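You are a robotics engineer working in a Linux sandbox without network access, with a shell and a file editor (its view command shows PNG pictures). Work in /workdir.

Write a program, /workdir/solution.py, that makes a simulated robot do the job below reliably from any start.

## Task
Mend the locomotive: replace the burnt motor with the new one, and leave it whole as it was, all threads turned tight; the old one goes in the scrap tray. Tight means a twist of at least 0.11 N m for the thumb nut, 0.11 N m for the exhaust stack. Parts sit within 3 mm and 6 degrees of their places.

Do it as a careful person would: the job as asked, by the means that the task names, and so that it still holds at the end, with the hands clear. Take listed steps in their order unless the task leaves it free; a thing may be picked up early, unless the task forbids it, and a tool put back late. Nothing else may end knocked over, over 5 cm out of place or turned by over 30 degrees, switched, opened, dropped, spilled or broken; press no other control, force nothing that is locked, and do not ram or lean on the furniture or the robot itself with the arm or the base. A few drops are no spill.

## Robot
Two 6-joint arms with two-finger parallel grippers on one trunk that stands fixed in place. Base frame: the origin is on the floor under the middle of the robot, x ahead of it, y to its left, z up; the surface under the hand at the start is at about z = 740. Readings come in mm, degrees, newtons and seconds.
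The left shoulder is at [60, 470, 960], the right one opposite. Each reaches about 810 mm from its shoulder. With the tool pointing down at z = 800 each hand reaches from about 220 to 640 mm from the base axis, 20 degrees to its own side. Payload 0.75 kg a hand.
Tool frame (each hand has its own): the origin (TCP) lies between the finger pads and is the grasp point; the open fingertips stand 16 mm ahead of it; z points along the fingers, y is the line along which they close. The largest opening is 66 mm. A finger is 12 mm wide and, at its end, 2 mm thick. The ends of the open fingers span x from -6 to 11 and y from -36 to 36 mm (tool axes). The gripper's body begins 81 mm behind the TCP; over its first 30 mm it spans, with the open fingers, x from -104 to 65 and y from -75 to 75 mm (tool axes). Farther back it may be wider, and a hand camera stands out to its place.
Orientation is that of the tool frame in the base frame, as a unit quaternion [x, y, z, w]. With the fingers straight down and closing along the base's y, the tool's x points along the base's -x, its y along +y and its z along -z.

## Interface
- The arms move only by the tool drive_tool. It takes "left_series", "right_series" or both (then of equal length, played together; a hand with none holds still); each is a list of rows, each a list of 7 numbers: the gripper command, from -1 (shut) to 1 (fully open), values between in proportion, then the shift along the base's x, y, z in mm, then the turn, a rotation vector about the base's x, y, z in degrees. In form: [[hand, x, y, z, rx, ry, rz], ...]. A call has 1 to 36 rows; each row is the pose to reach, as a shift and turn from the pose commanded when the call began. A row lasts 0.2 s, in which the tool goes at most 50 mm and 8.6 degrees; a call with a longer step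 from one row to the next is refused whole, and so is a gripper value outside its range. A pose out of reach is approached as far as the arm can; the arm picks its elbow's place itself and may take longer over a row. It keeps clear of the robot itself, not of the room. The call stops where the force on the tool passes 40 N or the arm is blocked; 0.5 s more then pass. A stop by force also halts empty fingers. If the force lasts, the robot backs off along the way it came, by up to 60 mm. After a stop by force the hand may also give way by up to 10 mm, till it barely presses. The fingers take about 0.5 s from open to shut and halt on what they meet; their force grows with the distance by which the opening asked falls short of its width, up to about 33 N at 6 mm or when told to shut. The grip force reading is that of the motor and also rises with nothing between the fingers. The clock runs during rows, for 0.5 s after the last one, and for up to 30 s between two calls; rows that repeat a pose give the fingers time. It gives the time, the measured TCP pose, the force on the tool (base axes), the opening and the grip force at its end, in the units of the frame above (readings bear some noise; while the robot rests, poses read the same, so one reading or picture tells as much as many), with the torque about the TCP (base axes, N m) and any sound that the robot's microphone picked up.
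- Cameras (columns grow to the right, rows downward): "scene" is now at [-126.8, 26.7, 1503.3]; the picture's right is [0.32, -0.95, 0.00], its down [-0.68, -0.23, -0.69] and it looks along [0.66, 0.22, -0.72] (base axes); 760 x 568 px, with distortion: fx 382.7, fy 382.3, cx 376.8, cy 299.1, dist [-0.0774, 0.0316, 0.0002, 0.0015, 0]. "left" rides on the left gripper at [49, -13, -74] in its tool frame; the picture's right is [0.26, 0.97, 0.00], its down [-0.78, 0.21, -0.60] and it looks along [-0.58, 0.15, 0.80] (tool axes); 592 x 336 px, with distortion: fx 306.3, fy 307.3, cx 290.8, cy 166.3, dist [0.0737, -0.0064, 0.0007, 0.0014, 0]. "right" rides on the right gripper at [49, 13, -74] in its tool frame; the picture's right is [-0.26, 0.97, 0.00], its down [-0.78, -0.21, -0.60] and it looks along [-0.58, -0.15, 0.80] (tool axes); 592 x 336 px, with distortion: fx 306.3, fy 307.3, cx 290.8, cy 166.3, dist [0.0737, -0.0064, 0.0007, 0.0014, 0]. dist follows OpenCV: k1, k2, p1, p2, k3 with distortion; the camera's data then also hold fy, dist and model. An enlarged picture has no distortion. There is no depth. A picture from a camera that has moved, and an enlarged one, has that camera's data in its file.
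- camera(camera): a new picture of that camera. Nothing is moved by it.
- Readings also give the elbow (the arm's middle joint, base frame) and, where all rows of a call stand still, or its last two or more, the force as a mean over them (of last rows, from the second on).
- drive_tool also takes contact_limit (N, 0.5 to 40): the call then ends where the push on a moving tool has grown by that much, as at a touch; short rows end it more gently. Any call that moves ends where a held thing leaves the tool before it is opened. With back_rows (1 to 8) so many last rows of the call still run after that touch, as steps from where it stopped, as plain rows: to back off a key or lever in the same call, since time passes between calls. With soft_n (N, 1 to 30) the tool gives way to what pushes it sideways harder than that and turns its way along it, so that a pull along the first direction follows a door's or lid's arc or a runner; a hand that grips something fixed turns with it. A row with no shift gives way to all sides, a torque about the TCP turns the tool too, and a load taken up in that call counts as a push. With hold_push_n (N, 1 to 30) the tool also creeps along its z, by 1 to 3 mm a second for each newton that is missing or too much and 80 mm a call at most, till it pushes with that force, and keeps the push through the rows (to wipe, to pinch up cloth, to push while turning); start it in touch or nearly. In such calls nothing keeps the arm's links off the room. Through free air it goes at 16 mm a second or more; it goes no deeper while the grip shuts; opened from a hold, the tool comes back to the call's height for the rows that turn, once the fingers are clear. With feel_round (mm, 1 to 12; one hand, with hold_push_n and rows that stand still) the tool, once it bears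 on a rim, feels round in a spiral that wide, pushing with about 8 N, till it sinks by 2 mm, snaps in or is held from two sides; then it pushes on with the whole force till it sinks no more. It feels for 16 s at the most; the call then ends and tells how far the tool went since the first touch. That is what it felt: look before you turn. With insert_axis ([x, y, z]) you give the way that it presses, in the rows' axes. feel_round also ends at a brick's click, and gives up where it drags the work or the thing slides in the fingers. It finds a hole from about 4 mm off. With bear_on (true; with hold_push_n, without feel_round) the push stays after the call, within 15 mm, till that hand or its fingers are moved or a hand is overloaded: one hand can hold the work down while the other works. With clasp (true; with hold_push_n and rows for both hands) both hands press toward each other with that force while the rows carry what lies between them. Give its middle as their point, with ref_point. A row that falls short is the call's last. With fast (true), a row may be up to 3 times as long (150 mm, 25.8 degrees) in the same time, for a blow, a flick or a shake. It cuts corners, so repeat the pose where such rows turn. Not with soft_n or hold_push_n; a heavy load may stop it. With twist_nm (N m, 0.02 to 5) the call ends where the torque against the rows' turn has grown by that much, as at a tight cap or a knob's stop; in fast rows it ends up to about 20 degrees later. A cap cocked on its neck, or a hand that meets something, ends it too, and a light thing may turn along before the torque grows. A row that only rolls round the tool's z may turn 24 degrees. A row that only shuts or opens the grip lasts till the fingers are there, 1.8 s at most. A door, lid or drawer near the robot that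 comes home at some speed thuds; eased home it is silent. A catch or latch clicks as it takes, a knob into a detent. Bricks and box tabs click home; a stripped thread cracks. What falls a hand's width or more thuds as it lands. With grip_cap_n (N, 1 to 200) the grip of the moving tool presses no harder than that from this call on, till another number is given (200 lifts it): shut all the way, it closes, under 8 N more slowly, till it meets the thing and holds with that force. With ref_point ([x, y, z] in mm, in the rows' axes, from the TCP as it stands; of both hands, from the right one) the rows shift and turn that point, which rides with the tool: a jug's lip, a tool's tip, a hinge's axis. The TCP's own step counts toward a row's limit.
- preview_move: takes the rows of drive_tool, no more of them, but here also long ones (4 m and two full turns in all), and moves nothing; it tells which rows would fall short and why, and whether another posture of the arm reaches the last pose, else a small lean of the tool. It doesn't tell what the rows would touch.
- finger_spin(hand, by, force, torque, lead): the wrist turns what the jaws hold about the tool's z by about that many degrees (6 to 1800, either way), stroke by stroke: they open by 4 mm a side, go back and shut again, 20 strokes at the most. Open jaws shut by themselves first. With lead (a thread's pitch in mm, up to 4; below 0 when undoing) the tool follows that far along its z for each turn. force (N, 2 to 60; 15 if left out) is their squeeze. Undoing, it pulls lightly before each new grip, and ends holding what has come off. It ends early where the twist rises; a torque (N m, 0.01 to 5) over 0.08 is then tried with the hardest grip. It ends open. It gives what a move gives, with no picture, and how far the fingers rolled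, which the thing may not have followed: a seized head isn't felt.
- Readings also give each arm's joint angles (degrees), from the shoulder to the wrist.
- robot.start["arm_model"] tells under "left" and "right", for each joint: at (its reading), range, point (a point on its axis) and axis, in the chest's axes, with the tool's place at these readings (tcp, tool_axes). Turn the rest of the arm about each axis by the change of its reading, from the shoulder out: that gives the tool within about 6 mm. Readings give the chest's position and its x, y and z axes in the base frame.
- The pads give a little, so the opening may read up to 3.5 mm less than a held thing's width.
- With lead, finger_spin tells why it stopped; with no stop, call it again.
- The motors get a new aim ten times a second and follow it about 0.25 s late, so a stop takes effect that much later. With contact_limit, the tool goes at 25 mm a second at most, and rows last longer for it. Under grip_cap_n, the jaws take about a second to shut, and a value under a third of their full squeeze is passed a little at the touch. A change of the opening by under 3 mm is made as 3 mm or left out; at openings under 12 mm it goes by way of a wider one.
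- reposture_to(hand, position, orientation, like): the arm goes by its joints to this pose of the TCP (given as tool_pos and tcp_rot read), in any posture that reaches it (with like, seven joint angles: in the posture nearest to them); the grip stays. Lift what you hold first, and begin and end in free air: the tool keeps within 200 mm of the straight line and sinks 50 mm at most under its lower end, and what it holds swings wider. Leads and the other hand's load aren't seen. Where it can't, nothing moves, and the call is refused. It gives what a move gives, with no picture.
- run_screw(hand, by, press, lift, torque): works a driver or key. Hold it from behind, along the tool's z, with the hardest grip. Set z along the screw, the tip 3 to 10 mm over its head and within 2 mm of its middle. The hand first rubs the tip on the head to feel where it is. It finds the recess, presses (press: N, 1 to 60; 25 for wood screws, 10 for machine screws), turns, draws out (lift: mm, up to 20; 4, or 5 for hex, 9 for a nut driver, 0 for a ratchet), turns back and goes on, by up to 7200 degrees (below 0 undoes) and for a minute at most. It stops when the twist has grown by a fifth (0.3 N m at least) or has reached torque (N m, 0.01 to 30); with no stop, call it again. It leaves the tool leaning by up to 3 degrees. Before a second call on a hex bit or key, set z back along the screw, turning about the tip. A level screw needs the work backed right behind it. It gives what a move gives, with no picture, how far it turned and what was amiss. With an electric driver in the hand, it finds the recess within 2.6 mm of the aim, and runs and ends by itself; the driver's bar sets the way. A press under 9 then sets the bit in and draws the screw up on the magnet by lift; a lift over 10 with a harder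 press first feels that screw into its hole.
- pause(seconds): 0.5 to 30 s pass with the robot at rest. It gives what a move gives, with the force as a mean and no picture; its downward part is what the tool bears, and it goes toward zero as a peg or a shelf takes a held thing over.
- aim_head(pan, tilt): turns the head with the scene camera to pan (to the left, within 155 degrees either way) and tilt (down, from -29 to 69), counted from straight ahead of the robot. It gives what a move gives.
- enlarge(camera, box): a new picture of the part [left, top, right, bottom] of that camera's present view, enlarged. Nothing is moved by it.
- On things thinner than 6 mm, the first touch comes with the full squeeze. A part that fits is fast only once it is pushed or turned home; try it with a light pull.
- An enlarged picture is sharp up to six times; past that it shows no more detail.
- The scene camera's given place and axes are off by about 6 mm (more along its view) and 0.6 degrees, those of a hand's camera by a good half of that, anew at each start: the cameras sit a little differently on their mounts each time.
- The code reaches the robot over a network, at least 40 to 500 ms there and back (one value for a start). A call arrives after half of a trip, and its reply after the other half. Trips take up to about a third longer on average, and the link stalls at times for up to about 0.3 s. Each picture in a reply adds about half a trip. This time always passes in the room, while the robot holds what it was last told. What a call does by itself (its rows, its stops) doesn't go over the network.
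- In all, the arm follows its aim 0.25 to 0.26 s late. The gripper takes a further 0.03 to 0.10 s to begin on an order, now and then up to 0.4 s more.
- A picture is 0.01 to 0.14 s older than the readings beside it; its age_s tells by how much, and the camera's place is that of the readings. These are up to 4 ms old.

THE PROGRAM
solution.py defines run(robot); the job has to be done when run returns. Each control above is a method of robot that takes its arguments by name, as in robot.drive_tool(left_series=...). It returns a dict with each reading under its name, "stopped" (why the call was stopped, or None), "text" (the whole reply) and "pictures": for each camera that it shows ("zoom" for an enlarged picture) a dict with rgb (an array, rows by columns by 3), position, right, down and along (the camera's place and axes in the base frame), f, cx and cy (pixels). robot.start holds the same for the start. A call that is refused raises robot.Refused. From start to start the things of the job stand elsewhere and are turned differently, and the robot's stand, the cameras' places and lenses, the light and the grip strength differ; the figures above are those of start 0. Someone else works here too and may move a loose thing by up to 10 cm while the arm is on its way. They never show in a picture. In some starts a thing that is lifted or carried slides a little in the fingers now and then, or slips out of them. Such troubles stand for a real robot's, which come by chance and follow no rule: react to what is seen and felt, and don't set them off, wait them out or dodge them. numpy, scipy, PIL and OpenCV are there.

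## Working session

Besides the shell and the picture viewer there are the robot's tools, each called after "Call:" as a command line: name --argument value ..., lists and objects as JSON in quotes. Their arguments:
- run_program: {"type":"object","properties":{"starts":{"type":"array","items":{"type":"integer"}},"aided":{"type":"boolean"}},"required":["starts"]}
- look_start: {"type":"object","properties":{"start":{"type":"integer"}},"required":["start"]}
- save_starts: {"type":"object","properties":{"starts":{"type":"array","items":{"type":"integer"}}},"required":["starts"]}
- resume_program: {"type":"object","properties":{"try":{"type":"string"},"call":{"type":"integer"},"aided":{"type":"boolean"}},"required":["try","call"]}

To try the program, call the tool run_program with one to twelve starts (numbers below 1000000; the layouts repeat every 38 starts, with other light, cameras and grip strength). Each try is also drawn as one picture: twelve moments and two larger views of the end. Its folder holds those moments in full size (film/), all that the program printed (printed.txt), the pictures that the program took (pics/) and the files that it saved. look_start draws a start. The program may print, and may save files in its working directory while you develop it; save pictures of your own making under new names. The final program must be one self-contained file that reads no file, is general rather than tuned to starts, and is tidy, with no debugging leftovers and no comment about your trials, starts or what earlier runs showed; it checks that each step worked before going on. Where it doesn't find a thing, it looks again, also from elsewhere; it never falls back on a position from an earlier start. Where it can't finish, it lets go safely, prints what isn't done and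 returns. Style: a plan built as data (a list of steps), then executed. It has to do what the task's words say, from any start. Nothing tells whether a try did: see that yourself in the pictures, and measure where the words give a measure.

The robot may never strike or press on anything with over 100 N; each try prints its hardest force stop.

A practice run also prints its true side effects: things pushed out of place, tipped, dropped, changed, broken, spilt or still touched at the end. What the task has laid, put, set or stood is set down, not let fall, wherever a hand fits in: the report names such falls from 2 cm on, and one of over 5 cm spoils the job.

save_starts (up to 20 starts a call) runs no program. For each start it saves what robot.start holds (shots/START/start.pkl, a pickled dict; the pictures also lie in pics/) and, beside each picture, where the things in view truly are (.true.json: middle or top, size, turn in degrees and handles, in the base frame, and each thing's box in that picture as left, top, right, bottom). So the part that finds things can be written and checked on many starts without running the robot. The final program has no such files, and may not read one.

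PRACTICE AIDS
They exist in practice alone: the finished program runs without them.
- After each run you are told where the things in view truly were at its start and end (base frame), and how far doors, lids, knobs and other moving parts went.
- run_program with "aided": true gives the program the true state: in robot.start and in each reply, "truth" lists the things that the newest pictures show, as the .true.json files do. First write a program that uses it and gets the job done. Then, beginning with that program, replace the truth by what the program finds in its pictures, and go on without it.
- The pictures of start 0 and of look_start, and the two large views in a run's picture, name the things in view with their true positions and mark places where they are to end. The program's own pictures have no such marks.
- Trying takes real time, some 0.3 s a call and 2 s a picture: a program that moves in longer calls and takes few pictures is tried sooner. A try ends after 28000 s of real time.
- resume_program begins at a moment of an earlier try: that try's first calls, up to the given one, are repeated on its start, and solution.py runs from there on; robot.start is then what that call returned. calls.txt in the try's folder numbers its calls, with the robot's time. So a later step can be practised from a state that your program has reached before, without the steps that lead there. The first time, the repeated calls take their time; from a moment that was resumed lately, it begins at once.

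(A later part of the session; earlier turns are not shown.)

Call:
run_program --starts '[0,4,16,17,9,10,11,14,15,18]' --aided true

```text
start 0: the program ran to its end; ended at 2143 s after 1302 calls; force stops 0; side effects: none; picture: runs/052_start0/film.png
truly, at the start (base frame, mm): new motor middle [433.0, 360.0, 774.0], turned -34.0 degrees; engine bonnet middle [435.0, 77.0, 825.0], turned -90.0 degrees; locomotive cab middle [435.0, 173.0, 846.0], turned -90.0 degrees; exhaust stack middle [435.0, 19.0, 872.0], turned -90.0 degrees; scrap tray top [485.0, -185.0, 756.0], turned 90.0 degrees; scrap tray middle [485.0, -185.0, 763.0], turned -90.0 degrees; locomotive chassis middle [435.0, 105.0, 814.0], turned -90.0 degrees; locomotive project board middle [400.0, 105.0, 760.0], turned -90.0 degrees; locomotive leaflet middle [705.0, 75.0, 873.0], turned -89.0 degrees
truly, at the end (base frame, mm): engine bonnet middle [434.0, 77.0, 825.0], turned -91.0 degrees; locomotive cab middle [435.0, 172.0, 846.0], turned -90.0 degrees; exhaust stack middle [434.0, 19.0, 872.0], turned -119.0 degrees; burnt motor middle [488.0, -183.0, 778.0], turned -150.0 degrees; scrap tray top [485.0, -185.0, 756.0], turned 90.0 degrees; green t-shirt middle [601.0, -497.0, 776.0], its own corners (two of the hem, then the upper outer ends) [[681.0, -500.0, 743.0], [606.0, -519.0, 741.0], [583.0, -397.0, 741.0], [661.0, -568.0, 743.0]], the middle of its top edge [508.0, -443.0, 742.0], 17% lying open; duster middle [530.0, 663.0, 757.0], its own corners [[550.0, 675.0, 741.0], [598.0, 733.0, 741.0], [525.0, 715.0, 743.0], [504.0, 560.0, 742.0]], 33% lying open

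start 4: the program ran to its end; ended at 819 s after 559 calls; force stops 0; side effects: none; picture: runs/052_start4/film.png
truly, at the start (base frame, mm): new motor middle [519.0, 159.0, 764.0], turned -90.0 degrees; engine bonnet middle [435.0, -73.0, 825.0], turned -90.0 degrees; locomotive cab middle [435.0, 23.0, 846.0], turned -90.0 degrees; exhaust stack middle [435.0, -131.0, 872.0], turned -90.0 degrees; scrap tray top [485.0, -335.0, 756.0], turned 90.0 degrees; locomotive chassis middle [435.0, -45.0, 814.0], turned -90.0 degrees; locomotive project board middle [400.0, -45.0, 760.0], turned -90.0 degrees; scrap tray middle [485.0, -335.0, 763.0], turned -90.0 degrees
truly, at the end (base frame, mm): new motor middle [519.0, 159.0, 764.0], turned -90.0 degrees; ballast weight middle [330.0, -90.0, 757.0], turned -90.0 degrees; engine bonnet middle [285.0, -314.0, 783.0], turned -91.0 degrees; locomotive cab middle [313.0, 229.0, 804.0], turned -90.0 degrees; thumb nut middle [310.0, -31.0, 758.0], turned 53.0 degrees; thumb nut middle [311.0, 28.0, 758.0], turned 80.0 degrees; exhaust stack middle [295.0, -137.0, 768.0], turned -27.0 degrees; burnt motor middle [484.0, -333.0, 778.0], turned -149.0 degrees; scrap tray top [485.0, -335.0, 756.0], turned 90.0 degrees; duster middle [530.0, 513.0, 757.0], its own corners [[550.0, 525.0, 741.0], [598.0, 583.0, 741.0], [525.0, 565.0, 743.0], [504.0, 410.0, 742.0]], 33% lying open; scrap tray middle [485.0, -335.0, 763.0], turned -90.0 degrees; green t-shirt middle [601.0, -647.0, 776.0], its own corners (two of the hem, then the upper outer ends) [[681.0, -650.0, 743.0], [606.0, -669.0, 741.0], [583.0, -547.0, 741.0], [661.0, -718.0, 743.0]], the middle of its top edge [508.0, -593.0, 742.0],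 17% lying open

start 16: the program ran to its end; ended at 2085 s after 1214 calls; force stops 0; side effects: none; picture: runs/052_start16/film.png
truly, at the start (base frame, mm): new motor middle [431.0, 298.0, 774.0], turned -124.0 degrees; engine bonnet middle [385.0, 27.0, 825.0], turned -90.0 degrees; locomotive cab middle [385.0, 123.0, 846.0], turned -90.0 degrees; exhaust stack middle [385.0, -31.0, 872.0], turned -90.0 degrees; scrap tray top [435.0, -235.0, 756.0], turned 90.0 degrees; locomotive chassis middle [385.0, 55.0, 814.0], turned -90.0 degrees; locomotive project board middle [350.0, 55.0, 760.0], turned -90.0 degrees; scrap tray middle [435.0, -235.0, 763.0], turned -90.0 degrees; locomotive leaflet middle [631.0, 67.0, 873.0], turned -91.0 degrees
truly, at the end (base frame, mm): engine bonnet middle [385.0, 27.0, 825.0], turned -90.0 degrees; locomotive cab middle [386.0, 123.0, 846.0], turned -90.0 degrees; exhaust stack middle [385.0, -31.0, 872.0], turned 128.0 degrees; burnt motor middle [434.0, -235.0, 778.0], turned 90.0 degrees; scrap tray top [435.0, -235.0, 756.0], turned 90.0 degrees; duster middle [480.0, 613.0, 757.0], its own corners [[500.0, 625.0, 741.0], [548.0, 683.0, 741.0], [475.0, 665.0, 743.0], [454.0, 510.0, 742.0]], 33% lying open; green t-shirt middle [551.0, -547.0, 776.0], its own corners (two of the hem, then the upper outer ends) [[631.0, -550.0, 743.0], [556.0, -569.0, 741.0], [533.0, -447.0, 741.0], [611.0, -618.0, 743.0]], the middle of its top edge [458.0, -493.0, 742.0], 17% lying open; scrap tray middle [435.0, -235.0, 763.0], turned -90.0 degrees

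start 17: the program ran to its end; ended at 2626 s after 1444 calls; force stops 0; side effects: none; picture: runs/052_start17/film.png
truly, at the start (base frame, mm): new motor middle [494.0, 338.0, 774.0], turned -16.0 degrees; engine bonnet middle [435.0, 77.0, 825.0], turned -90.0 degrees; locomotive cab middle [435.0, 173.0, 846.0], turned -90.0 degrees; exhaust stack middle [435.0, 19.0, 872.0], turned -90.0 degrees; scrap tray top [485.0, -185.0, 756.0], turned 90.0 degrees; locomotive chassis middle [435.0, 105.0, 814.0], turned -90.0 degrees; locomotive project board middle [400.0, 105.0, 760.0], turned -90.0 degrees; scrap tray middle [485.0, -185.0, 763.0], turned -90.0 degrees; locomotive leaflet middle [692.0, 97.0, 873.0], turned -85.0 degrees
truly, at the end (base frame, mm): engine bonnet middle [435.0, 76.0, 825.0], turned -90.0 degrees; locomotive cab middle [436.0, 172.0, 846.0], turned -90.0 degrees; exhaust stack middle [435.0, 19.0, 872.0], turned 49.0 degrees; burnt motor middle [479.0, -186.0, 778.0], turned -158.0 degrees; scrap tray top [485.0, -185.0, 756.0], turned 90.0 degrees; green t-shirt middle [602.0, -496.0, 776.0], its own corners (two of the hem, then the upper outer ends) [[681.0, -500.0, 743.0], [606.0, -519.0, 741.0], [583.0, -397.0, 741.0], [661.0, -568.0, 743.0]], the middle of its top edge [508.0, -443.0, 742.0], 17% lying open; duster middle [530.0, 663.0, 757.0], its own corners [[549.0, 675.0, 741.0], [598.0, 733.0, 741.0], [525.0, 715.0, 743.0], [504.0, 561.0, 742.0]], 33% lying open

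start 9: the program ran to its end; ended at 2015 s after 1259 calls; force stops 0; side effects: none; picture: runs/052_start9/film.png
truly, at the start (base frame, mm): new motor middle [363.0, 222.0, 774.0], turned -100.0 degrees; engine bonnet middle [385.0, -23.0, 825.0], turned -90.0 degrees; locomotive cab middle [385.0, 73.0, 846.0], turned -90.0 degrees; exhaust stack middle [385.0, -81.0, 872.0], turned -90.0 degrees; scrap tray top [435.0, -285.0, 756.0], turned 90.0 degrees; scrap tray middle [435.0, -285.0, 763.0], turned -90.0 degrees; locomotive chassis middle [385.0, 5.0, 814.0], turned -90.0 degrees; locomotive project board middle [350.0, 5.0, 760.0], turned -90.0 degrees; locomotive leaflet middle [651.0, -29.0, 873.0], turned -92.0 degrees
truly, at the end (base frame, mm): engine bonnet middle [385.0, -23.0, 825.0], turned -91.0 degrees; locomotive cab middle [386.0, 73.0, 846.0], turned -90.0 degrees; exhaust stack middle [384.0, -81.0, 872.0], turned 161.0 degrees; burnt motor middle [432.0, -285.0, 778.0], turned -149.0 degrees; scrap tray top [435.0, -285.0, 756.0], turned 90.0 degrees; duster middle [480.0, 563.0, 757.0], its own corners [[500.0, 575.0, 741.0], [548.0, 633.0, 741.0], [475.0, 615.0, 743.0], [454.0, 460.0, 742.0]], 33% lying open; green t-shirt middle [551.0, -597.0, 776.0], its own corners (two of the hem, then the upper outer ends) [[631.0, -600.0, 743.0], [556.0, -619.0, 741.0], [533.0, -497.0, 741.0], [611.0, -668.0, 743.0]], the middle of its top edge [458.0, -543.0, 742.0], 17% lying open; scrap tray middle [435.0, -285.0, 763.0], turned -90.0 degrees

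start 10: the program did not end by itself; ended at 1945 s after 1218 calls; force stops 0; side effects: none; picture: runs/052_start10/film.png
truly, at the start (base frame, mm): new motor middle [477.0, 197.0, 774.0], turned 22.0 degrees; engine bonnet middle [385.0, -73.0, 825.0], turned -90.0 degrees; locomotive cab middle [385.0, 23.0, 846.0], turned -90.0 degrees; exhaust stack middle [385.0, -131.0, 872.0], turned -90.0 degrees; scrap tray top [435.0, -335.0, 756.0], turned 90.0 degrees; locomotive chassis middle [385.0, -45.0, 814.0], turned -90.0 degrees; scrap tray middle [435.0, -335.0, 763.0], turned -90.0 degrees; locomotive project board middle [350.0, -45.0, 760.0], turned -90.0 degrees; locomotive leaflet middle [627.0, -42.0, 873.0], turned -87.0 degrees
truly, at the end (base frame, mm): engine bonnet middle [385.0, -73.0, 825.0], turned -91.0 degrees; locomotive cab middle [386.0, 23.0, 846.0], turned -90.0 degrees; exhaust stack middle [385.0, -131.0, 872.0], turned -27.0 degrees; burnt motor middle [431.0, -336.0, 778.0], turned -150.0 degrees; scrap tray top [435.0, -335.0, 756.0], turned 90.0 degrees; duster middle [480.0, 513.0, 757.0], its own corners [[500.0, 525.0, 741.0], [548.0, 583.0, 741.0], [475.0, 565.0, 743.0], [454.0, 410.0, 742.0]], 33% lying open; scrap tray middle [435.0, -335.0, 763.0], turned -90.0 degrees; green t-shirt middle [551.0, -647.0, 776.0], its own corners (two of the hem, then the upper outer ends) [[631.0, -650.0, 743.0], [556.0, -669.0, 741.0], [533.0, -547.0, 741.0], [611.0, -718.0, 743.0]], the middle of its top edge [458.0, -593.0, 742.0], 17% lying open

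start 11: the program ran to its end; ended at 2151 s after 1187 calls; force stops 0; side effects: none; picture: runs/052_start11/film.png
truly, at the start (base frame, mm): new motor middle [407.0, 303.0, 774.0], turned -78.0 degrees; engine bonnet middle [385.0, 27.0, 825.0], turned -90.0 degrees; locomotive cab middle [385.0, 123.0, 846.0], turned -90.0 degrees; exhaust stack middle [385.0, -31.0, 872.0], turned -90.0 degrees; scrap tray top [435.0, -235.0, 756.0], turned 90.0 degrees; locomotive chassis middle [385.0, 55.0, 814.0], turned -90.0 degrees; locomotive project board middle [350.0, 55.0, 760.0], turned -90.0 degrees; scrap tray middle [435.0, -235.0, 763.0], turned -90.0 degrees; locomotive leaflet middle [644.0, 68.0, 873.0], turned -96.0 degrees
truly, at the end (base frame, mm): engine bonnet middle [385.0, 27.0, 825.0], turned -90.0 degrees; locomotive cab middle [385.0, 122.0, 846.0], turned -90.0 degrees; exhaust stack middle [385.0, -31.0, 872.0], turned -21.0 degrees; burnt motor middle [434.0, -236.0, 778.0], turned 90.0 degrees; scrap tray top [435.0, -235.0, 756.0], turned 90.0 degrees; duster middle [480.0, 613.0, 757.0], its own corners [[500.0, 625.0, 741.0], [548.0, 683.0, 741.0], [475.0, 665.0, 743.0], [454.0, 510.0, 742.0]], 33% lying open; green t-shirt middle [551.0, -547.0, 776.0], its own corners (two of the hem, then the upper outer ends) [[631.0, -550.0, 743.0], [556.0, -569.0, 741.0], [533.0, -447.0, 741.0], [611.0, -618.0, 743.0]], the middle of its top edge [458.0, -493.0, 742.0], 17% lying open; scrap tray middle [435.0, -235.0, 763.0], turned -90.0 degrees

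start 14: the program ran to its end; ended at 1981 s after 1239 calls; force stops 0; side effects: none; picture: runs/052_start14/film.png
truly, at the start (base frame, mm): new motor middle [361.0, 153.0, 774.0], turned 160.0 degrees; engine bonnet middle [385.0, -123.0, 825.0], turned -90.0 degrees; locomotive cab middle [385.0, -27.0, 846.0], turned -90.0 degrees; exhaust stack middle [385.0, -181.0, 872.0], turned -90.0 degrees; scrap tray top [435.0, -385.0, 756.0], turned 90.0 degrees; locomotive chassis middle [385.0, -95.0, 814.0], turned -90.0 degrees; locomotive project board middle [350.0, -95.0, 760.0], turned -90.0 degrees; locomotive leaflet middle [657.0, -119.0, 873.0], turned -94.0 degrees; scrap tray middle [435.0, -385.0, 763.0], turned -90.0 degrees
truly, at the end (base frame, mm): new motor middle [385.0, -109.0, 801.0], turned -81.0 degrees; ballast weight middle [386.0, -108.0, 829.0], turned -91.0 degrees; engine bonnet middle [385.0, -122.0, 825.0], turned -90.0 degrees; locomotive cab middle [386.0, -27.0, 846.0], turned -91.0 degrees; exhaust stack middle [384.0, -181.0, 872.0], turned -85.0 degrees; burnt motor middle [434.0, -384.0, 778.0], turned -150.0 degrees; scrap tray top [435.0, -385.0, 756.0], turned 90.0 degrees; scrap tray middle [435.0, -385.0, 763.0], turned -90.0 degrees; duster middle [480.0, 463.0, 757.0], its own corners [[500.0, 475.0, 741.0], [548.0, 533.0, 741.0], [475.0, 515.0, 743.0], [454.0, 360.0, 742.0]], 33% lying open; green t-shirt middle [551.0, -697.0, 776.0], its own corners (two of the hem, then the upper outer ends) [[631.0, -700.0, 743.0], [556.0, -719.0, 741.0], [533.0, -597.0, 741.0], [611.0, -768.0, 743.0]], the middle of its top edge [458.0, -643.0, 742.0], 17% lying open

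start 15: the program did not end by itself; ended at 985 s after 611 calls; force stops 0; side effects: none; picture: runs/052_start15/film.png
truly, at the start (base frame, mm): new motor middle [470.0, 156.0, 774.0], turned 167.0 degrees; engine bonnet middle [385.0, -73.0, 825.0], turned -90.0 degrees; locomotive cab middle [385.0, 23.0, 846.0], turned -90.0 degrees; exhaust stack middle [385.0, -131.0, 872.0], turned -90.0 degrees; scrap tray top [435.0, -335.0, 756.0], turned 90.0 degrees; locomotive chassis middle [385.0, -45.0, 814.0], turned -90.0 degrees; locomotive project board middle [350.0, -45.0, 760.0], turned -90.0 degrees; scrap tray middle [435.0, -335.0, 763.0], turned -90.0 degrees; locomotive leaflet middle [647.0, -24.0, 873.0], turned -93.0 degrees
truly, at the end (base frame, mm): new motor middle [385.0, -60.0, 801.0], turned -13.0 degrees; ballast weight middle [351.0, -279.0, 757.0], turned -90.0 degrees; engine bonnet middle [292.0, -148.0, 783.0], turned -90.0 degrees; locomotive cab middle [294.0, 248.0, 804.0], turned -89.0 degrees; thumb nut middle [302.0, -329.0, 758.0], turned 3.0 degrees; thumb nut middle [306.0, -388.0, 758.0], turned -20.0 degrees; exhaust stack middle [290.0, -256.0, 768.0], turned -51.0 degrees; burnt motor middle [434.0, -334.0, 778.0], turned -151.0 degrees; scrap tray top [435.0, -335.0, 756.0], turned 90.0 degrees; duster middle [480.0, 513.0, 757.0], its own corners [[500.0, 525.0, 741.0], [548.0, 583.0, 741.0], [475.0, 565.0, 743.0], [454.0, 410.0, 742.0]], 33% lying open; scrap tray middle [435.0, -335.0, 763.0], turned -90.0 degrees; green t-shirt middle [551.0, -647.0, 776.0], its own corners (two of the hem, then the upper outer ends) [[631.0, -650.0, 743.0], [556.0, -669.0, 741.0], [533.0, -547.0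, 741.0], [611.0, -718.0, 743.0]], the middle of its top edge [458.0, -593.0, 742.0], 17% lying open

start 18: the program ran to its end; ended at 2192 s after 1344 calls; force stops 0; side effects: none; picture: runs/052_start18/film.png
truly, at the start (base frame, mm): new motor middle [477.0, 183.0, 774.0], turned 17.0 degrees; engine bonnet middle [435.0, -73.0, 825.0], turned -90.0 degrees; locomotive cab middle [435.0, 23.0, 846.0], turned -90.0 degrees; exhaust stack middle [435.0, -131.0, 872.0], turned -90.0 degrees; scrap tray top [485.0, -335.0, 756.0], turned 90.0 degrees; locomotive chassis middle [435.0, -45.0, 814.0], turned -90.0 degrees; locomotive project board middle [400.0, -45.0, 760.0], turned -90.0 degrees; locomotive leaflet middle [690.0, -41.0, 873.0], turned -92.0 degrees; scrap tray middle [485.0, -335.0, 763.0], turned -90.0 degrees
truly, at the end (base frame, mm): engine bonnet middle [436.0, -73.0, 825.0], turned -90.0 degrees; locomotive cab middle [436.0, 22.0, 846.0], turned -90.0 degrees; exhaust stack middle [435.0, -132.0, 872.0], turned 60.0 degrees; burnt motor middle [491.0, -334.0, 778.0], turned -150.0 degrees; scrap tray top [485.0, -335.0, 756.0], turned 90.0 degrees; duster middle [530.0, 513.0, 757.0], its own corners [[550.0, 525.0, 741.0], [598.0, 583.0, 741.0], [525.0, 565.0, 743.0], [504.0, 410.0, 742.0]], 33% lying open; scrap tray middle [485.0, -335.0, 763.0], turned -90.0 degrees; green t-shirt middle [601.0, -647.0, 776.0], its own corners (two of the hem, then the upper outer ends) [[681.0, -650.0, 743.0], [606.0, -669.0, 741.0], [583.0, -547.0, 741.0], [661.0, -718.0, 743.0]], the middle of its top edge [508.0, -593.0, 742.0], 17% lying open
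```

```bash
cd /workdir/runs; for s in 0 4 16 17 9 10 11 14 15 18; do echo "=== $s"; grep -h "^!!\|^cpu" 052_start$s/out.txt | cut -c1-200; tail -2 052_start$s/out.txt | cut -c1-200; tail -5 052_start$s/printed.txt; done
```

```text
=== 0
!! 205 Trouble with the stack: stopped in row 10 (left hand): the held thing left the tool; the commanded pose is now the measured one.
!! 693 Trouble with the ballast: the ballast is not where it was.
cpu 210
== saved s14 call 1302 t 2138.2 real 3153
cpu 210
=== 4
!! 550 Trouble with the new motor: no hand has the room or the reach.
!! 553 Trouble with the new motor: no hand has the room or the reach.
!! 556 Trouble with the new motor: no hand has the room or the reach.
!! 559 Trouble with the new motor: no hand has the room or the reach.
cpu 96
== saved fail call 559 t 804.0 real 1235
cpu 96
=== 16
cpu 174
== saved s14 call 1214 t 2079.0 real 3020
cpu 174
=== 17
!! 1162 Trouble with the bonnet: the bonnet does not go home.
cpu 252
== saved s14 call 1444 t 2619.9 real 3927
cpu 252
=== 9
!! 1029 Trouble with the stack: the stack is not where it was.
cpu 188
== saved s14 call 1259 t 2009.5 real 3023
cpu 188
=== 10
   1215 check_fitted/confirm cab x [ 0.4  0.2 -0.   0.   0.   0.4] s0.65 n564
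   at [  0.   72.3 794. ] | true cab [  1.  68. 846.] y-90 t0
=== 11
cpu 178
== saved s14 call 1187 t 2145.4 real 3125
cpu 178
=== 14
cpu 193
== saved s14 call 1239 t 1976.0 real 3102
cpu 193
=== 15
   608 check_fitted/confirm new motor x [ 0.2 -0.3 -0.  -0.   0.   0.1] s0.82 n111
   at [  0. -14. 779.] | true new motor [  0. -15. 801.] y-13 t0
=== 18
cpu 187
== saved s14 call 1344 t 2187.6 real 3188
cpu 187
```

```bash
cd /workdir/runs && df -h /workdir /tmp; free -m; du -sh /workdir/runs; ls -la 052_start10 | tail -32; ls -la 052_start15 | tail -22; cat 052_start15/printed.txt | tail; tail -3 052_start15/calls.txt; ulimit -a; cat /sys/fs/cgroup/memory.max /sys/fs/cgroup/memory.events 2>/dev/null
```

```text
Filesystem      Size  Used Avail Use% Mounted on
/dev/vda        252G   52G   30G  64% /
/dev/vda        252G   52G   30G  64% /
               total        used        free      shared  buff/cache   available
Mem:            3984         358        2759          13        1104        3625
Swap:              0           0           0
51G	/workdir/runs
total 3671888
drwxr-xr-x   5 agent agent      4096 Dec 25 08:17 .
drwxr-xr-x 133 agent agent      4096 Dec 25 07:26 ..
-rw-r--r--   1 agent agent     28140 Jan  1  1970 calls.txt
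-rw-r--r--   1 agent agent    983346 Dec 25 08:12 drv.pkl
drwxr-xr-x   2 agent agent      4096 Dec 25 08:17 film
-rw-r--r--   1 agent agent   1168259 Jan  1  1970 film.png
-rw-r--r--   1 agent agent     30117 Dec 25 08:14 out.txt
drwxr-xr-x   2 agent agent      4096 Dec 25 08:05 ov
drwxr-xr-x   2 agent agent     16384 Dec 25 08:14 pics
-rw-r--r--   1 agent agent         0 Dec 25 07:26 printed.txt
-rw-r--r--   1 agent agent  57372457 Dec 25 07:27 s0.pkl
-rw-r--r--   1 agent agent  92339961 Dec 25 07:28 s1.pkl
-rw-r--r--   1 agent agent 337112531 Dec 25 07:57 s10.pkl
-rw-r--r--   1 agent agent 337112519 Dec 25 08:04 s11.pkl
-rw-r--r--   1 agent agent 337112524 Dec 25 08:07 s12.pkl
-rw-r--r--   1 agent agent 337112529 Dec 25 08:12 s13.pkl
-rw-r--r--   1 agent agent 296965033 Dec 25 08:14 s14.pkl
-rw-r--r--   1 agent agent 127307475 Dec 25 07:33 s2.pkl
-rw-r--r--   1 agent agent 162274977 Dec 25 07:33 s3.pkl
-rw-r--r--   1 agent agent 197242496 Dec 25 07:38 s4.pkl
-rw-r--r--   1 agent agent 232210015 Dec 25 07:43 s5.pkl
-rw-r--r--   1 agent agent 267177517 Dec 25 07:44 s6.pkl
-rw-r--r--   1 agent agent 302145024 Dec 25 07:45 s7.pkl
-rw-r--r--   1 agent agent 337112538 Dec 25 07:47 s8.pkl
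-rw-r--r--   1 agent agent 337112543 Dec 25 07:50 s9.pkl
-rw-r--r--   1 agent agent       144 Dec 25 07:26 solution.py
total 1554340
drwxr-xr-x   5 agent agent      4096 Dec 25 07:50 .
drwxr-xr-x 133 agent agent      4096 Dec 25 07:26 ..
-rw-r--r--   1 agent agent     13659 Jan  1  1970 calls.txt
-rw-r--r--   1 agent agent    469708 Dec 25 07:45 drv.pkl
drwxr-xr-x   2 agent agent      4096 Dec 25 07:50 film
-rw-r--r--   1 agent agent   1115867 Jan  1  1970 film.png
-rw-r--r--   1 agent agent     12237 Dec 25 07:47 out.txt
drwxr-xr-x   2 agent agent      4096 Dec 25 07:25 ov
drwxr-xr-x   2 agent agent      4096 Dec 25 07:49 pics
-rw-r--r--   1 agent agent         0 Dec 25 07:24 printed.txt
-rw-r--r--   1 agent agent  57372457 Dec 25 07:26 s0.pkl
-rw-r--r--   1 agent agent  92339961 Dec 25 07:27 s1.pkl
-rw-r--r--   1 agent agent 127307475 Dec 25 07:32 s2.pkl
-rw-r--r--   1 agent agent 162274977 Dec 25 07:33 s3.pkl
-rw-r--r--   1 agent agent 197242496 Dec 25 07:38 s4.pkl
-rw-r--r--   1 agent agent 232210015 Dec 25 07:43 s5.pkl
-rw-r--r--   1 agent agent 267177517 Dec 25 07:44 s6.pkl
-rw-r--r--   1 agent agent 302145024 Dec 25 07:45 s7.pkl
-rw-r--r--   1 agent agent 151915051 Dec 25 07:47 s8.pkl
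-rw-r--r--   1 agent agent       144 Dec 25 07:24 solution.py
609 984.1 s enlarge
610 984.6 s enlarge
611 985.1 s enlarge
real-time non-blocking time  (microseconds, -R) unlimited
core file size              (blocks, -c) 0
data seg size               (kbytes, -d) unlimited
scheduling priority                 (-e) 0
file size                   (blocks, -f) unlimited
pending signals                     (-i) 15873
max locked memory           (kbytes, -l) 8192
max memory size             (kbytes, -m) unlimited
open files                          (-n) 20000
pipe size                (512 bytes, -p) 8
POSIX message queues         (bytes, -q) 819200
real-time priority                  (-r) 0
stack size                  (kbytes, -s) 8192
cpu time                   (seconds, -t) unlimited
max user processes                  (-u) 15873
virtual memory              (kbytes, -v) unlimited
file locks                          (-x) unlimited
```

```bash
cd /workdir/runs && dmesg 2>/dev/null | tail -5; find . -path './052_start4' -prune -o -path './052_*' -name 's*.pkl' ! -name 's6.pkl' ! -name 's7.pkl' -print0 | xargs -0 rm -f; rm -f 052_start4/s[0-6].pkl 052_start4/t55[369].pkl; find . -path './04*' -name 's[0-9]*.pkl' -delete; rm -f 051_*/s[0-9]*.pkl; du -sh /workdir/runs; df -h /workdir | tail -1; sed -n '/STEP 7/,$p' 052_start4/out.txt | cut -c1-250 | head -60
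```

```text
19G	/workdir/runs
/dev/vda        252G   20G   62G  25% /
STEP 7 scrap burnt motor
   plan burnt motor  care 1 right pitch 0 J6 [-9, 20] stretch [557, 446] from [  0. -14. 779.] t0 to [  50.  -290.   755.9] t0 lean [0. 0.] [-0.1  0. ]
   521 take_bearings/sight_loco loco x [ 0.2  0.2  0.1 -0.1  0.5 -0.1] s0.67 n720
   524 ease x3 miss [-0.1  0.6  1. ]
   530 shut gap 22.4 pad [  0.  -14.4 811.2] tilt [ 0.2 -0.1]
   538 sight_held/sight burnt motor x [ 0.9 -0.7 -1.1 -0.3 -1.1 -0.1] s0.54 n167
   538 <genexpr>/sight tray x [-0.5  0.3 -0.7  0.   0.1 -0. ] s0.90 n65
   538 <genexpr>/sight tray x [-0.4  0.3 -0.7  0.   0.1  0. ] s0.90 n67
   540 press (3,) {} foot [  49.2 -287.3  754.1] F [0.5, 0.4, 6.4] | 
   at [  50.  -290.   755.9] | true burnt motor [  49. -288.  778.] y-149 t0
== saved s7 call 550 t 804.0 real 1201
STEP 8 put_on new motor
!! 550 Trouble with the new motor: no hand has the room or the reach.
  File "/workdir/dev/job.py", line 312, in fetch
    n0=R.n; r=f(s,*a,**k); post(s,r,n0,*a,**k); return r
    return self.first_of((direct, 1), (stopover, 1), (direct, 0.6), (stopover, 0.6), (clearing, 1), (direct, 0.2), (stopover, 0.2))
    raise Trouble("no hand has the room or the reach")

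== saved t550 call 550 t 804.0 real 1203
   553 recovered new motor [103.2 206.8 752.1] t90  | true new motor [ 84. 204. 764.] y-90 t90
!! 553 Trouble with the new motor: no hand has the room or the reach.
  File "/workdir/dev/job.py", line 312, in fetch
    n0=R.n; r=f(s,*a,**k); post(s,r,n0,*a,**k); return r
    return self.first_of((direct, 1), (stopover, 1), (direct, 0.6), (stopover, 0.6), (clearing, 1), (direct, 0.2), (stopover, 0.2))
    raise Trouble("no hand has the room or the reach")

== saved t553 call 553 t 804.0 real 1214
   556 recovered new motor [103.2 206.8 752.1] t90  | true new motor [ 84. 204. 764.] y-90 t90
!! 556 Trouble with the new motor: no hand has the room or the reach.
  File "/workdir/dev/job.py", line 312, in fetch
    n0=R.n; r=f(s,*a,**k); post(s,r,n0,*a,**k); return r
    return self.first_of((direct, 1), (stopover, 1), (direct, 0.6), (stopover, 0.6), (clearing, 1), (direct, 0.2), (stopover, 0.2))
    raise Trouble("no hand has the room or the reach")

== saved t556 call 556 t 804.0 real 1226
   559 recovered new motor [103.2 206.8 752.1] t90  | true new motor [ 84. 204. 764.] y-90 t90
!! 559 Trouble with the new motor: no hand has the room or the reach.
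  File "/workdir/dev/job.py", line 312, in fetch
    n0=R.n; r=f(s,*a,**k); post(s,r,n0,*a,**k); return r
    return self.first_of((direct, 1), (stopover, 1), (direct, 0.6), (stopover, 0.6), (clearing, 1), (direct, 0.2), (stopover, 0.2))
    raise Trouble("no hand has the room or the reach")

== saved t559 call 559 t 804.0 real 1235
Traceback (most recent call last):
  File "/workdir/dev/harness.py", line 122, in run
    try: P.runcall(f,robot) if P else f(robot)
                                      ~^^^^^^^
  File "solution.py", line 6, in run
    R,M=begin(robot); steps(0,15)
                      ~~~~~^^^^^^
  File "/workdir/dev/harness.py", line 116, in steps
    M.perform(action,name)
    ~~~~~~~~~^^^^^^^^^^^^^
  File "/workdir/dev/job.py", line 569, in perform
    raise Trouble(f"giving up on the {name}")
arm.Trouble: giving up on the new motor

== saved fail call 559 t 804.0 real 1235
cpu 96
```

View /workdir/runs/052_start14/film.png

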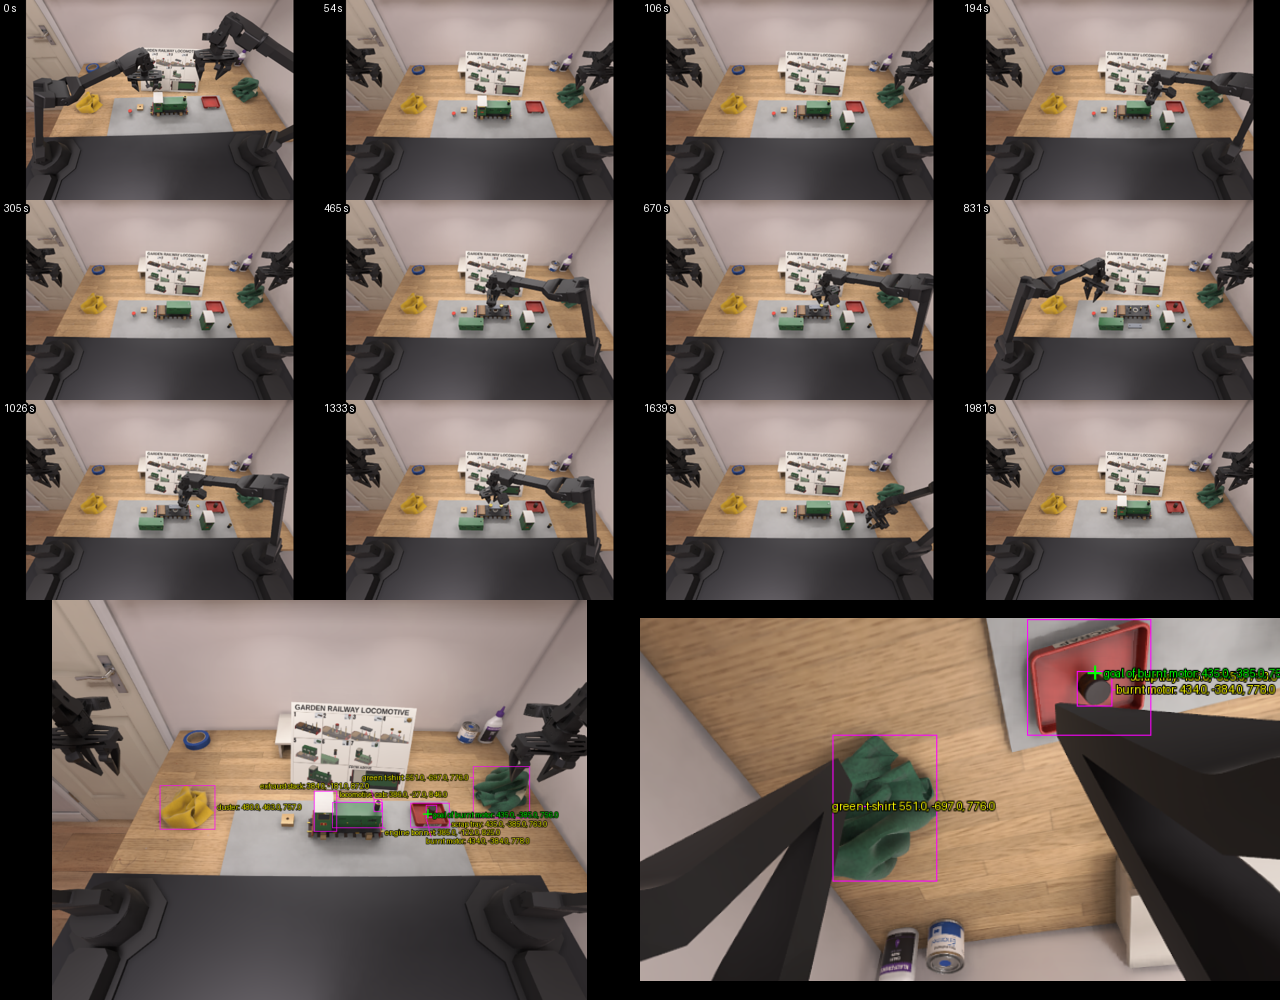

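```bash
cd /workdir/runs && sed -n '/STEP 12/,/STEP 13/p' 052_start17/out.txt | cut -c1-220 | grep -v "^  File\|sight_loco\|sight_held\|sight_over_place/" | head -120
```

```text
STEP 12 put_on bonnet
   plan bonnet  care 1 left pitch 0 J6 [145, 138] stretch [400, 547] from [-135.5   42.4  751.9] t0 to [  0.  -28.1 794. ] t0 lean [ 0.1 -0. ] [0. 0.]
   1038 <genexpr>/sight bonnet x [-0.4  0.  -0.5 -0.1 -0.1 -0.3] s0.63 n158
   1038 <genexpr>/sight bonnet x [-0.4  0.  -0.5 -0.1 -0.1 -0.3] s0.63 n158
   1046 shut gap 51.0 pad [-135.1   42.7  793.7] tilt [0.  0.2]
   viewpoint [-65. -65.]
   1056 g/sight_over_place loco x [ 0.  -0.1 -0.  -0.  -0.  -0. ] s0.54 n1905
   1056 hangs at [ 3.4 -0.  91.7 -0.  -0.6  0.2]
   1059 g/sight_over_place loco x [ 0.1 -0.1 -0.  -0.   0.  -0. ] s0.46 n1174
   1059 hangs at [-0.1  1.2 22.5  0.2  0.2 -0.1]
   1064 ease x5 miss [-0.  -0.1  2.6]
   1069 plumb x5 miss [ 0.2 -3.   9.9]
   1070 press (4,) {} foot [  0.2 -31.5 804.6] F [0.4, -2.6, 4.6] | 
   1074 plumb x3 miss [-0.   0.1 -0.2]
   1077 g/sight_over_place loco x [-0.1 -0.1 -0.  -0.   0.   0.1] s0.48 n1151
   1077 hangs at [ 0.7 -0.7 22.7 -1.2  0.6  0.3]
   1079 ease x2 miss [-0.   0.3  0.5]
   1084 plumb x5 miss [0.8 0.5 7.4]
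   1085 press (4,) {} foot [  0.8 -28.5 801.9] F [3.5, -1.9, 5.4] | 
   1089 plumb x3 miss [-1.3  0.8 -2. ]
   1092 g/sight_over_place loco x [ 0.1 -0.2 -0.  -0.   0.   0. ] s0.48 n1170
   1092 hangs at [-0.3 -1.7 25.8 -0.2 -0.2 -0.3]
   1098 ease x6 miss [0.1 0.  0.3]
   1103 plumb x5 miss [ 0.9 -1.7  8.3]
   1104 press (4,) {} foot [  1.5 -30.  803.2] F [5.4, -7.6, 6.5] | 
   1108 plumb x3 miss [ 0.7 -0.6  0.4]
   1111 g/sight_over_place loco x [ 0.1 -0.2 -0.  -0.   0.   0. ] s0.48 n1154
   1111 hangs at [ 2.  -0.3 25.1  0.5  0.   0.4]
   1117 ease x6 miss [-0.2  0.6 -1. ]
   1122 plumb x5 miss [ 0.4 -0.1  3.8]
   1123 press (4,) {} foot [  0.7 -28.6 798.4] F [-2.6, 2.7, 6.2] | 
   1128 plumb x4 miss [-0.2  0.1 -0.9]
   1131 g/sight_over_place loco x [ 0.1 -0.3 -0.  -0.   0.   0.4] s0.49 n1182
   1131 hangs at [-0.2 -1.3 25.9  0.1 -0.1 -0.7]
   1134 ease x3 miss [ 0.2  0.  -2.1]
   1138 plumb x4 miss [ 0.1 -1.7  8.1]
   1139 press (4,) {} foot [  0.7 -30.3 802.9] F [0.4, -1.5, 4.8] | 
   1143 plumb x3 miss [ 0.1 -0.1  0.9]
   1146 g/sight_over_place loco x [ 0.1 -0.3 -0.  -0.   0.   0.6] s0.49 n1151
   1146 hangs at [-0.   2.  22.7  3.3  0.6  0.4]
   1149 g/sight_over_place loco x [ 0.1 -0.3 -0.  -0.   0.   0.6] s0.49 n1142
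   1149 hangs at [-0.7  0.7 23.4 -0.1  0.4 -0.3]
   1153 ease x4 miss [ 0.1  0.1 -1.2]
   1157 plumb x4 miss [ 0.1 -2.   9.8]
   1158 press (4,) {} foot [ -0.7 -28.1 802.1] F [0.1, -2.0, 2.0] | 
   1162 plumb x3 miss [-0.3 -1.6  1.4]
!! 1162 Trouble with the bonnet: the bonnet does not go home.

== saved t1162 call 1162 t 2103.4 real 3141
   1168 press (3,) {} foot [-136.1   45.1  752.8] F [-0.1, -0.2, 7.8] | 
   1179 recovered bonnet [-135.    10.   791.5] t0  | true bonnet [-135.   46.  783.] y-90 t0
   plan bonnet  care 1 left pitch 0 J6 [145, 138] stretch [398, 547] from [-135.1   46.7  752. ] t0 to [  0.  -28.1 794. ] t0 lean [ 0. -0.] [0. 0.]
   1182 <genexpr>/sight bonnet x [-0.5  0.5 -0.3 -0.2 -0.1 -0.1] s0.64 n157
   1182 <genexpr>/sight bonnet x [-0.5  0.5 -0.3 -0.2 -0.1 -0.1] s0.64 n157
   1190 shut gap 51.0 pad [-133.6   45.3  794.2] tilt [-0.2  0.4]
   viewpoint [-65. -65.]
   1200 g/sight_over_place loco x [ 0.1 -0.1 -0.  -0.   0.  -0. ] s0.55 n1880
   1200 hangs at [ 0.8  0.3 88.9  0.3 -0.8 -0.6]
   1203 g/sight_over_place loco x [ 0.  -0.2 -0.  -0.   0.  -0.1] s0.48 n1155
   1203 hangs at [-1.4 -1.8 23.5 -0.5  0.5  0. ]
   1206 ease x3 miss [-0.1  0.3  0. ]
   1209 plumb x3 miss [ 1.8 -2.1 14.2]
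   1210 press (4,) {} foot [  1.3 -31.  807.7] F [7.8, -7.3, 5.4] | 
   1213 plumb x2 miss [ 0.1 -0.6  0.4]
   1216 g/sight_over_place loco x [ 0.1 -0.2 -0.  -0.   0.  -0. ] s0.49 n1163
   1216 hangs at [ 1.1 -1.4 21.8 -2.3 -0.   0.7]
   1219 g/sight_over_place loco x [ 0.1 -0.1 -0.  -0.   0.  -0. ] s0.48 n1189
   1219 hangs at [-1.1 -0.6 26.4 -0.1 -0.4 -0.3]
   1221 ease x2 miss [ 0.3  0.1 -0.2]
   1226 plumb x5 miss [ 0.6 -0.8  9.9]
   1227 press (4,) {} foot [  0.5 -28.9 804.8] F [-4.2, 5.1, 3.1] | 
   1230 plumb x2 miss [ 1.2 -0.8  2.4]
   1233 g/sight_over_place loco x [ 0.1 -0.2 -0.  -0.   0.   0. ] s0.50 n1186
   1233 hangs at [ 1.1  1.5 23.8  0.9  0.3  0.3]
   1237 ease x4 miss [-0.  -0.3  1.7]
   1242 plumb x5 miss [ 0.4 -1.7  8.1]
   1243 press (4,) {} foot [  0.1 -28.7 803.2] F [2.3, -4.4, 4.8] | 
   1247 plumb x3 miss [ 0.2 -0.3  0.8]
   1250 g/sight_over_place loco x [ 0.1 -0.3 -0.  -0.   0.   0.1] s0.47 n1238
   1250 hangs at [ 0.8  0.3 22.2 -1.1  0.3  0.1]
   1251 ease x1 miss [-0.3  0.   2. ]
   1257 plumb x6 miss [-0.7 -0.9  1.6]
   1258 press (4,) {} foot [ -0.6 -29.9 796.2] F [-0.2, -0.9, 4.8] | 
   1265 check_fitted/confirm bonnet x [ 0.4 -0.6 -0.  -0.  -0.   0.1] s0.68 n479
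   1268 survey/follow_loco loco x [ 0.5 -0.1  0.  -0.   0.   0.5] s0.48 n1211
   at [  0.  -28.1 794. ] | true bonnet [  1. -29. 825.] y-90 t0
== saved s12 call 1268 t 2280.2 real 3425
STEP 13 screw_on stack
```

```bash
cd /workdir/runs && for s in 0 16 17 9 10 11 14 18; do echo "== $s: $(awk '/^STEP/{name=$3" "$4} /press \(4/{c[name]++} END{for(k in c) printf "%s:%d ", k, c[k]}' 052_start$s/out.txt)"; done; grep -h -B3 -A12 "^!! 205" 052_start0/out.txt | cut -c1-200
```

```text
== 0: screw_on stack:1 put_on ballast:1 screw_on rear:1 screw_on front:1 put_on cab:1 put_on bonnet:1 put_on new:1 
== 16: screw_on stack:1 put_on ballast:1 screw_on rear:1 screw_on front:1 put_on cab:1 put_on bonnet:1 put_on new:1 
== 17: screw_on stack:1 put_on ballast:1 screw_on rear:1 screw_on front:2 put_on cab:1 put_on bonnet:10 put_on new:1 
== 9: screw_on stack:2 put_on ballast:1 screw_on rear:1 screw_on front:1 put_on cab:1 put_on bonnet:1 put_on new:1 
== 10: screw_on stack:1 put_on ballast:1 screw_on rear:1 screw_on front:1 put_on cab:1 put_on bonnet:2 put_on new:1 
== 11: screw_on stack:1 put_on ballast:1 screw_on rear:1 screw_on front:1 put_on cab:1 put_on bonnet:1 put_on new:1 
== 14: screw_on stack:2 put_on ballast:1 screw_on rear:2 screw_on front:1 put_on cab:1 put_on bonnet:1 put_on new:1 
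== 18: screw_on stack:1 put_on ballast:1 screw_on rear:2 screw_on front:1 put_on cab:1 put_on bonnet:3 put_on new:2 
   195 take_bearings/sight_loco loco x [-0.1  0.7 -0.1  0.1 -0.4 -0. ] s0.48 n400
   203 shut gap 14.5 pad [ -0.1 -86.2 871.3] tilt [ 0.  -0.8]
   STOP 204 drive_tool stopped in row 10 (left hand): the held thing left the tool; the commanded pose is now the measured one
!! 205 Trouble with the stack: stopped in row 10 (left hand): the held thing left the tool; the commanded pose is now the measured one.
  File "/workdir/dev/arm.py", line 310, in roll
  File "/workdir/dev/arm.py", line 227, in follow
  File "/workdir/dev/harness.py", line 86, in drive
  File "/workdir/dev/arm.py", line 206, in drive

== saved t205 call 205 t 312.0 real 459
   212 recovered stack [ -0.  -86.1 882.4] t0 fitted | true stack [  0. -86. 875.] y-11 t0
   screwing stack left lean 2.0 stretch 591
   214 take_bearings/sight_loco loco x [-0.5  0.2  0.8 -0.2 -0.1 -0.2] s0.40 n386
   214 take_bearings/sight_loco loco x [ 0.7 -0.3  2.4  0.2  0.6  0.5] s0.46 n493
   218 ease x4 miss [0.2 0.9 0.8]
   225 ease x3 miss [0.5 0.  0. ]
```

```bash
cd /workdir/runs && sed -n '/STEP 12/,/^!! 1162/p' 052_start17/out.txt | cut -c1-220 | grep "sight" | head -40; ls 052_start17/ov | tr '\n' ' '; ls 052_start17/*.pkl; ls 052_start17/pics | grep png | sed -n '170,215p' | tr '\n' ' '; awk '$1>=1050 && $1<=1095' 052_start17/calls.txt | grep -n "camera\|enlarge" | tr '\n' ';'
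```

```text
   1038 <genexpr>/sight bonnet x [-0.4  0.  -0.5 -0.1 -0.1 -0.3] s0.63 n158
   1038 <genexpr>/sight bonnet x [-0.4  0.  -0.5 -0.1 -0.1 -0.3] s0.63 n158
   1053 take_bearings/sight_loco loco x [ 0.2 -0.8 -0.6  0.  -0.  -0.2] s0.46 n144
   1053 sight_held/sight bonnet x [0.5 0.4 1.  0.1 0.6 0.2] s0.67 n269
   1055 take_bearings/sight_loco loco x [0. 0. 0. 0. 0. 0.] s0.00 n0
   1055 sight_held/sight bonnet x [-0.  -0.7 -0.1  0.2 -0.3 -0. ] s0.69 n263
   1056 g/sight_over_place loco x [ 0.  -0.1 -0.  -0.  -0.  -0. ] s0.54 n1905
   1056 sight_over_place/sight bonnet x [ 1.7  0.7 -1.3 -0.4 -0.3 -0.1] s0.62 n627
   1058 take_bearings/sight_loco loco x [-0.4  0.  -0.2  0.   0.  -0. ] s0.74 n48
   1058 sight_held/sight bonnet x [ 0.3  0.3 -0.8  0.2  0.2 -0. ] s0.69 n268
   1059 g/sight_over_place loco x [ 0.1 -0.1 -0.  -0.   0.  -0. ] s0.46 n1174
   1059 sight_over_place/sight bonnet x [ 0.5 -0.6 -3.1 -0.3  0.  -0. ] s0.61 n594
   1076 take_bearings/sight_loco loco x [-0.6  0.3  0.5  0.1  0.   0. ] s0.60 n52
   1076 sight_held/sight bonnet x [ 1.4  0.8  1.3 -1.3  0.3  0.1] s0.66 n273
   1077 g/sight_over_place loco x [-0.1 -0.1 -0.  -0.   0.   0.1] s0.48 n1151
   1077 sight_over_place/sight bonnet x [ 1.1 -0.4 -1.3  0.1 -0.1  0. ] s0.59 n585
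   1091 take_bearings/sight_loco loco x [-0.5 -0.  -0.2 -0.   0.   0. ] s0.85 n9
   1091 sight_held/sight bonnet x [-0.   0.7  0.1 -0.1 -0.   0. ] s0.69 n273
   1092 g/sight_over_place loco x [ 0.1 -0.2 -0.  -0.   0.   0. ] s0.48 n1170
   1092 sight_over_place/sight bonnet x [ 1.5 -0.7 -1.9 -0.1 -0.2 -0.1] s0.56 n630
   1110 take_bearings/sight_loco loco x [-0.4 -0.1 -0.4 -0.   0.   0. ] s0.74 n48
   1110 sight_held/sight bonnet x [ 0.3  0.6 -0.1  1.1  0.2  0.1] s0.70 n269
   1111 g/sight_over_place loco x [ 0.1 -0.2 -0.  -0.   0.   0. ] s0.48 n1154
   1111 sight_over_place/sight bonnet x [ 2.3 -0.2  0.7 -0.3 -0.2  0.1] s0.53 n500
   1130 take_bearings/sight_loco loco x [0. 0. 0. 0. 0. 0.] s0.00 n0
   1130 sight_held/sight bonnet x [-1.   0.4 -2.   0.4  0.1 -0. ] s0.70 n270
   1131 g/sight_over_place loco x [ 0.1 -0.3 -0.  -0.   0.   0.4] s0.49 n1182
   1131 sight_over_place/sight bonnet x [ 1.4 -0.4 -1.4 -0.2 -0.  -0.6] s0.58 n627
   1145 take_bearings/sight_loco loco x [-0.3  0.4  0.7 -0.   0.   0.5] s0.64 n48
   1145 sight_held/sight bonnet x [ 0.6  0.5 -0.4  3.   0.6  0.6] s0.68 n262
   1146 g/sight_over_place loco x [ 0.1 -0.3 -0.  -0.   0.   0.6] s0.49 n1151
   1146 sight_over_place/sight bonnet x [ 0.7 -0.5 -1.5  0.3 -0.2 -0.5] s0.49 n485
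   1148 take_bearings/sight_loco loco x [-0.1 -0.  -0.  -0.1  0.   0.4] s0.71 n48
   1148 sight_held/sight bonnet x [ 0.1  0.8  0.2 -0.2  0.3  0.4] s0.71 n261
   1149 g/sight_over_place loco x [ 0.1 -0.3 -0.  -0.   0.   0.6] s0.49 n1142
   1149 sight_over_place/sight bonnet x [ 0.7 -0.2 -1.5 -0.2 -0.1 -0.8] s0.55 n613
0017_1_loco.jpg 0017_2_loco.jpg 0019_3_loco.jpg 0086_4_loco.jpg 0183_5_stack.jpg 0183_6_loco.jpg 0183_7_loco.jpg 0346_8_rearnut.jpg 0353_9_rearnut.jpg 0494_0_frontnut.jpg 0522_1_ballast.jpg 0627_2_newmotor.jpg 0630_3_newmotor.jpg 0653_4_ballast.jpg 0653_5_ballast.jpg 0666_6_ballast.jpg 0668_7_ballast.jpg 0671_8_ballast.jpg 0725_9_frontnut.jpg 0727_0_frontnut.jpg 0728_1_frontnut.jpg 0731_2_frontnut.jpg 0745_3_frontnut.jpg 0904_4_rearnut.jpg 0905_5_rearnut.jpg 0908_6_rearnut.jpg 1055_7_loco.jpg 1130_8_loco.jpg 1199_9_loco.jpg 1287_0_loco.jpg 1287_1_loco.jpg 1289_2_loco.jpg 1292_3_loco.jpg 1311_4_loco.jpg 1311_5_loco.jpg 1331_6_loco.jpg 1347_7_loco.jpg 1361_8_loco.jpg 1380_9_loco.jpg 052_start17/drv.pkl
052_start17/s6.pkl
052_start17/s7.pkl
052_start17/t1162.pkl
705_zoom.png 706_zoom.png 707_zoom.png 711_left.png 725_left.png 727_left.png 728_zoom.png 730_left.png 731_zoom.png 733_left.png 734_zoom.png 736_left.png 737_zoom.png 739_left.png 740_zoom.png 761_zoom.png 762_zoom.png 763_zoom.png 764_zoom.png 769_left.png 771_left.png 785_left.png 787_left.png 788_zoom.png 790_left.png 791_zoom.png 805_left.png 806_zoom.png 822_left.png 835_left.png 855_left.png 868_left.png 882_left.png 898_left.png 912_left.png 929_left.png 949_zoom.png 950_zoom.png 951_zoom.png 954_left.png 967_left.png 969_left.png 970_zoom.png 972_left.png 973_zoom.png 990_left.png 4:1053 1917.0 s camera;6:1055 1921.2 s camera;7:1056 1922.6 s enlarge;9:1058 1926.8 s camera;10:1059 1929.0 s enlarge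;27:1076 1955.6 s camera;28:1077 1957.0 s enlarge;42:1091 1979.8 s camera;43:1092 1981.5 s enlarge;
```

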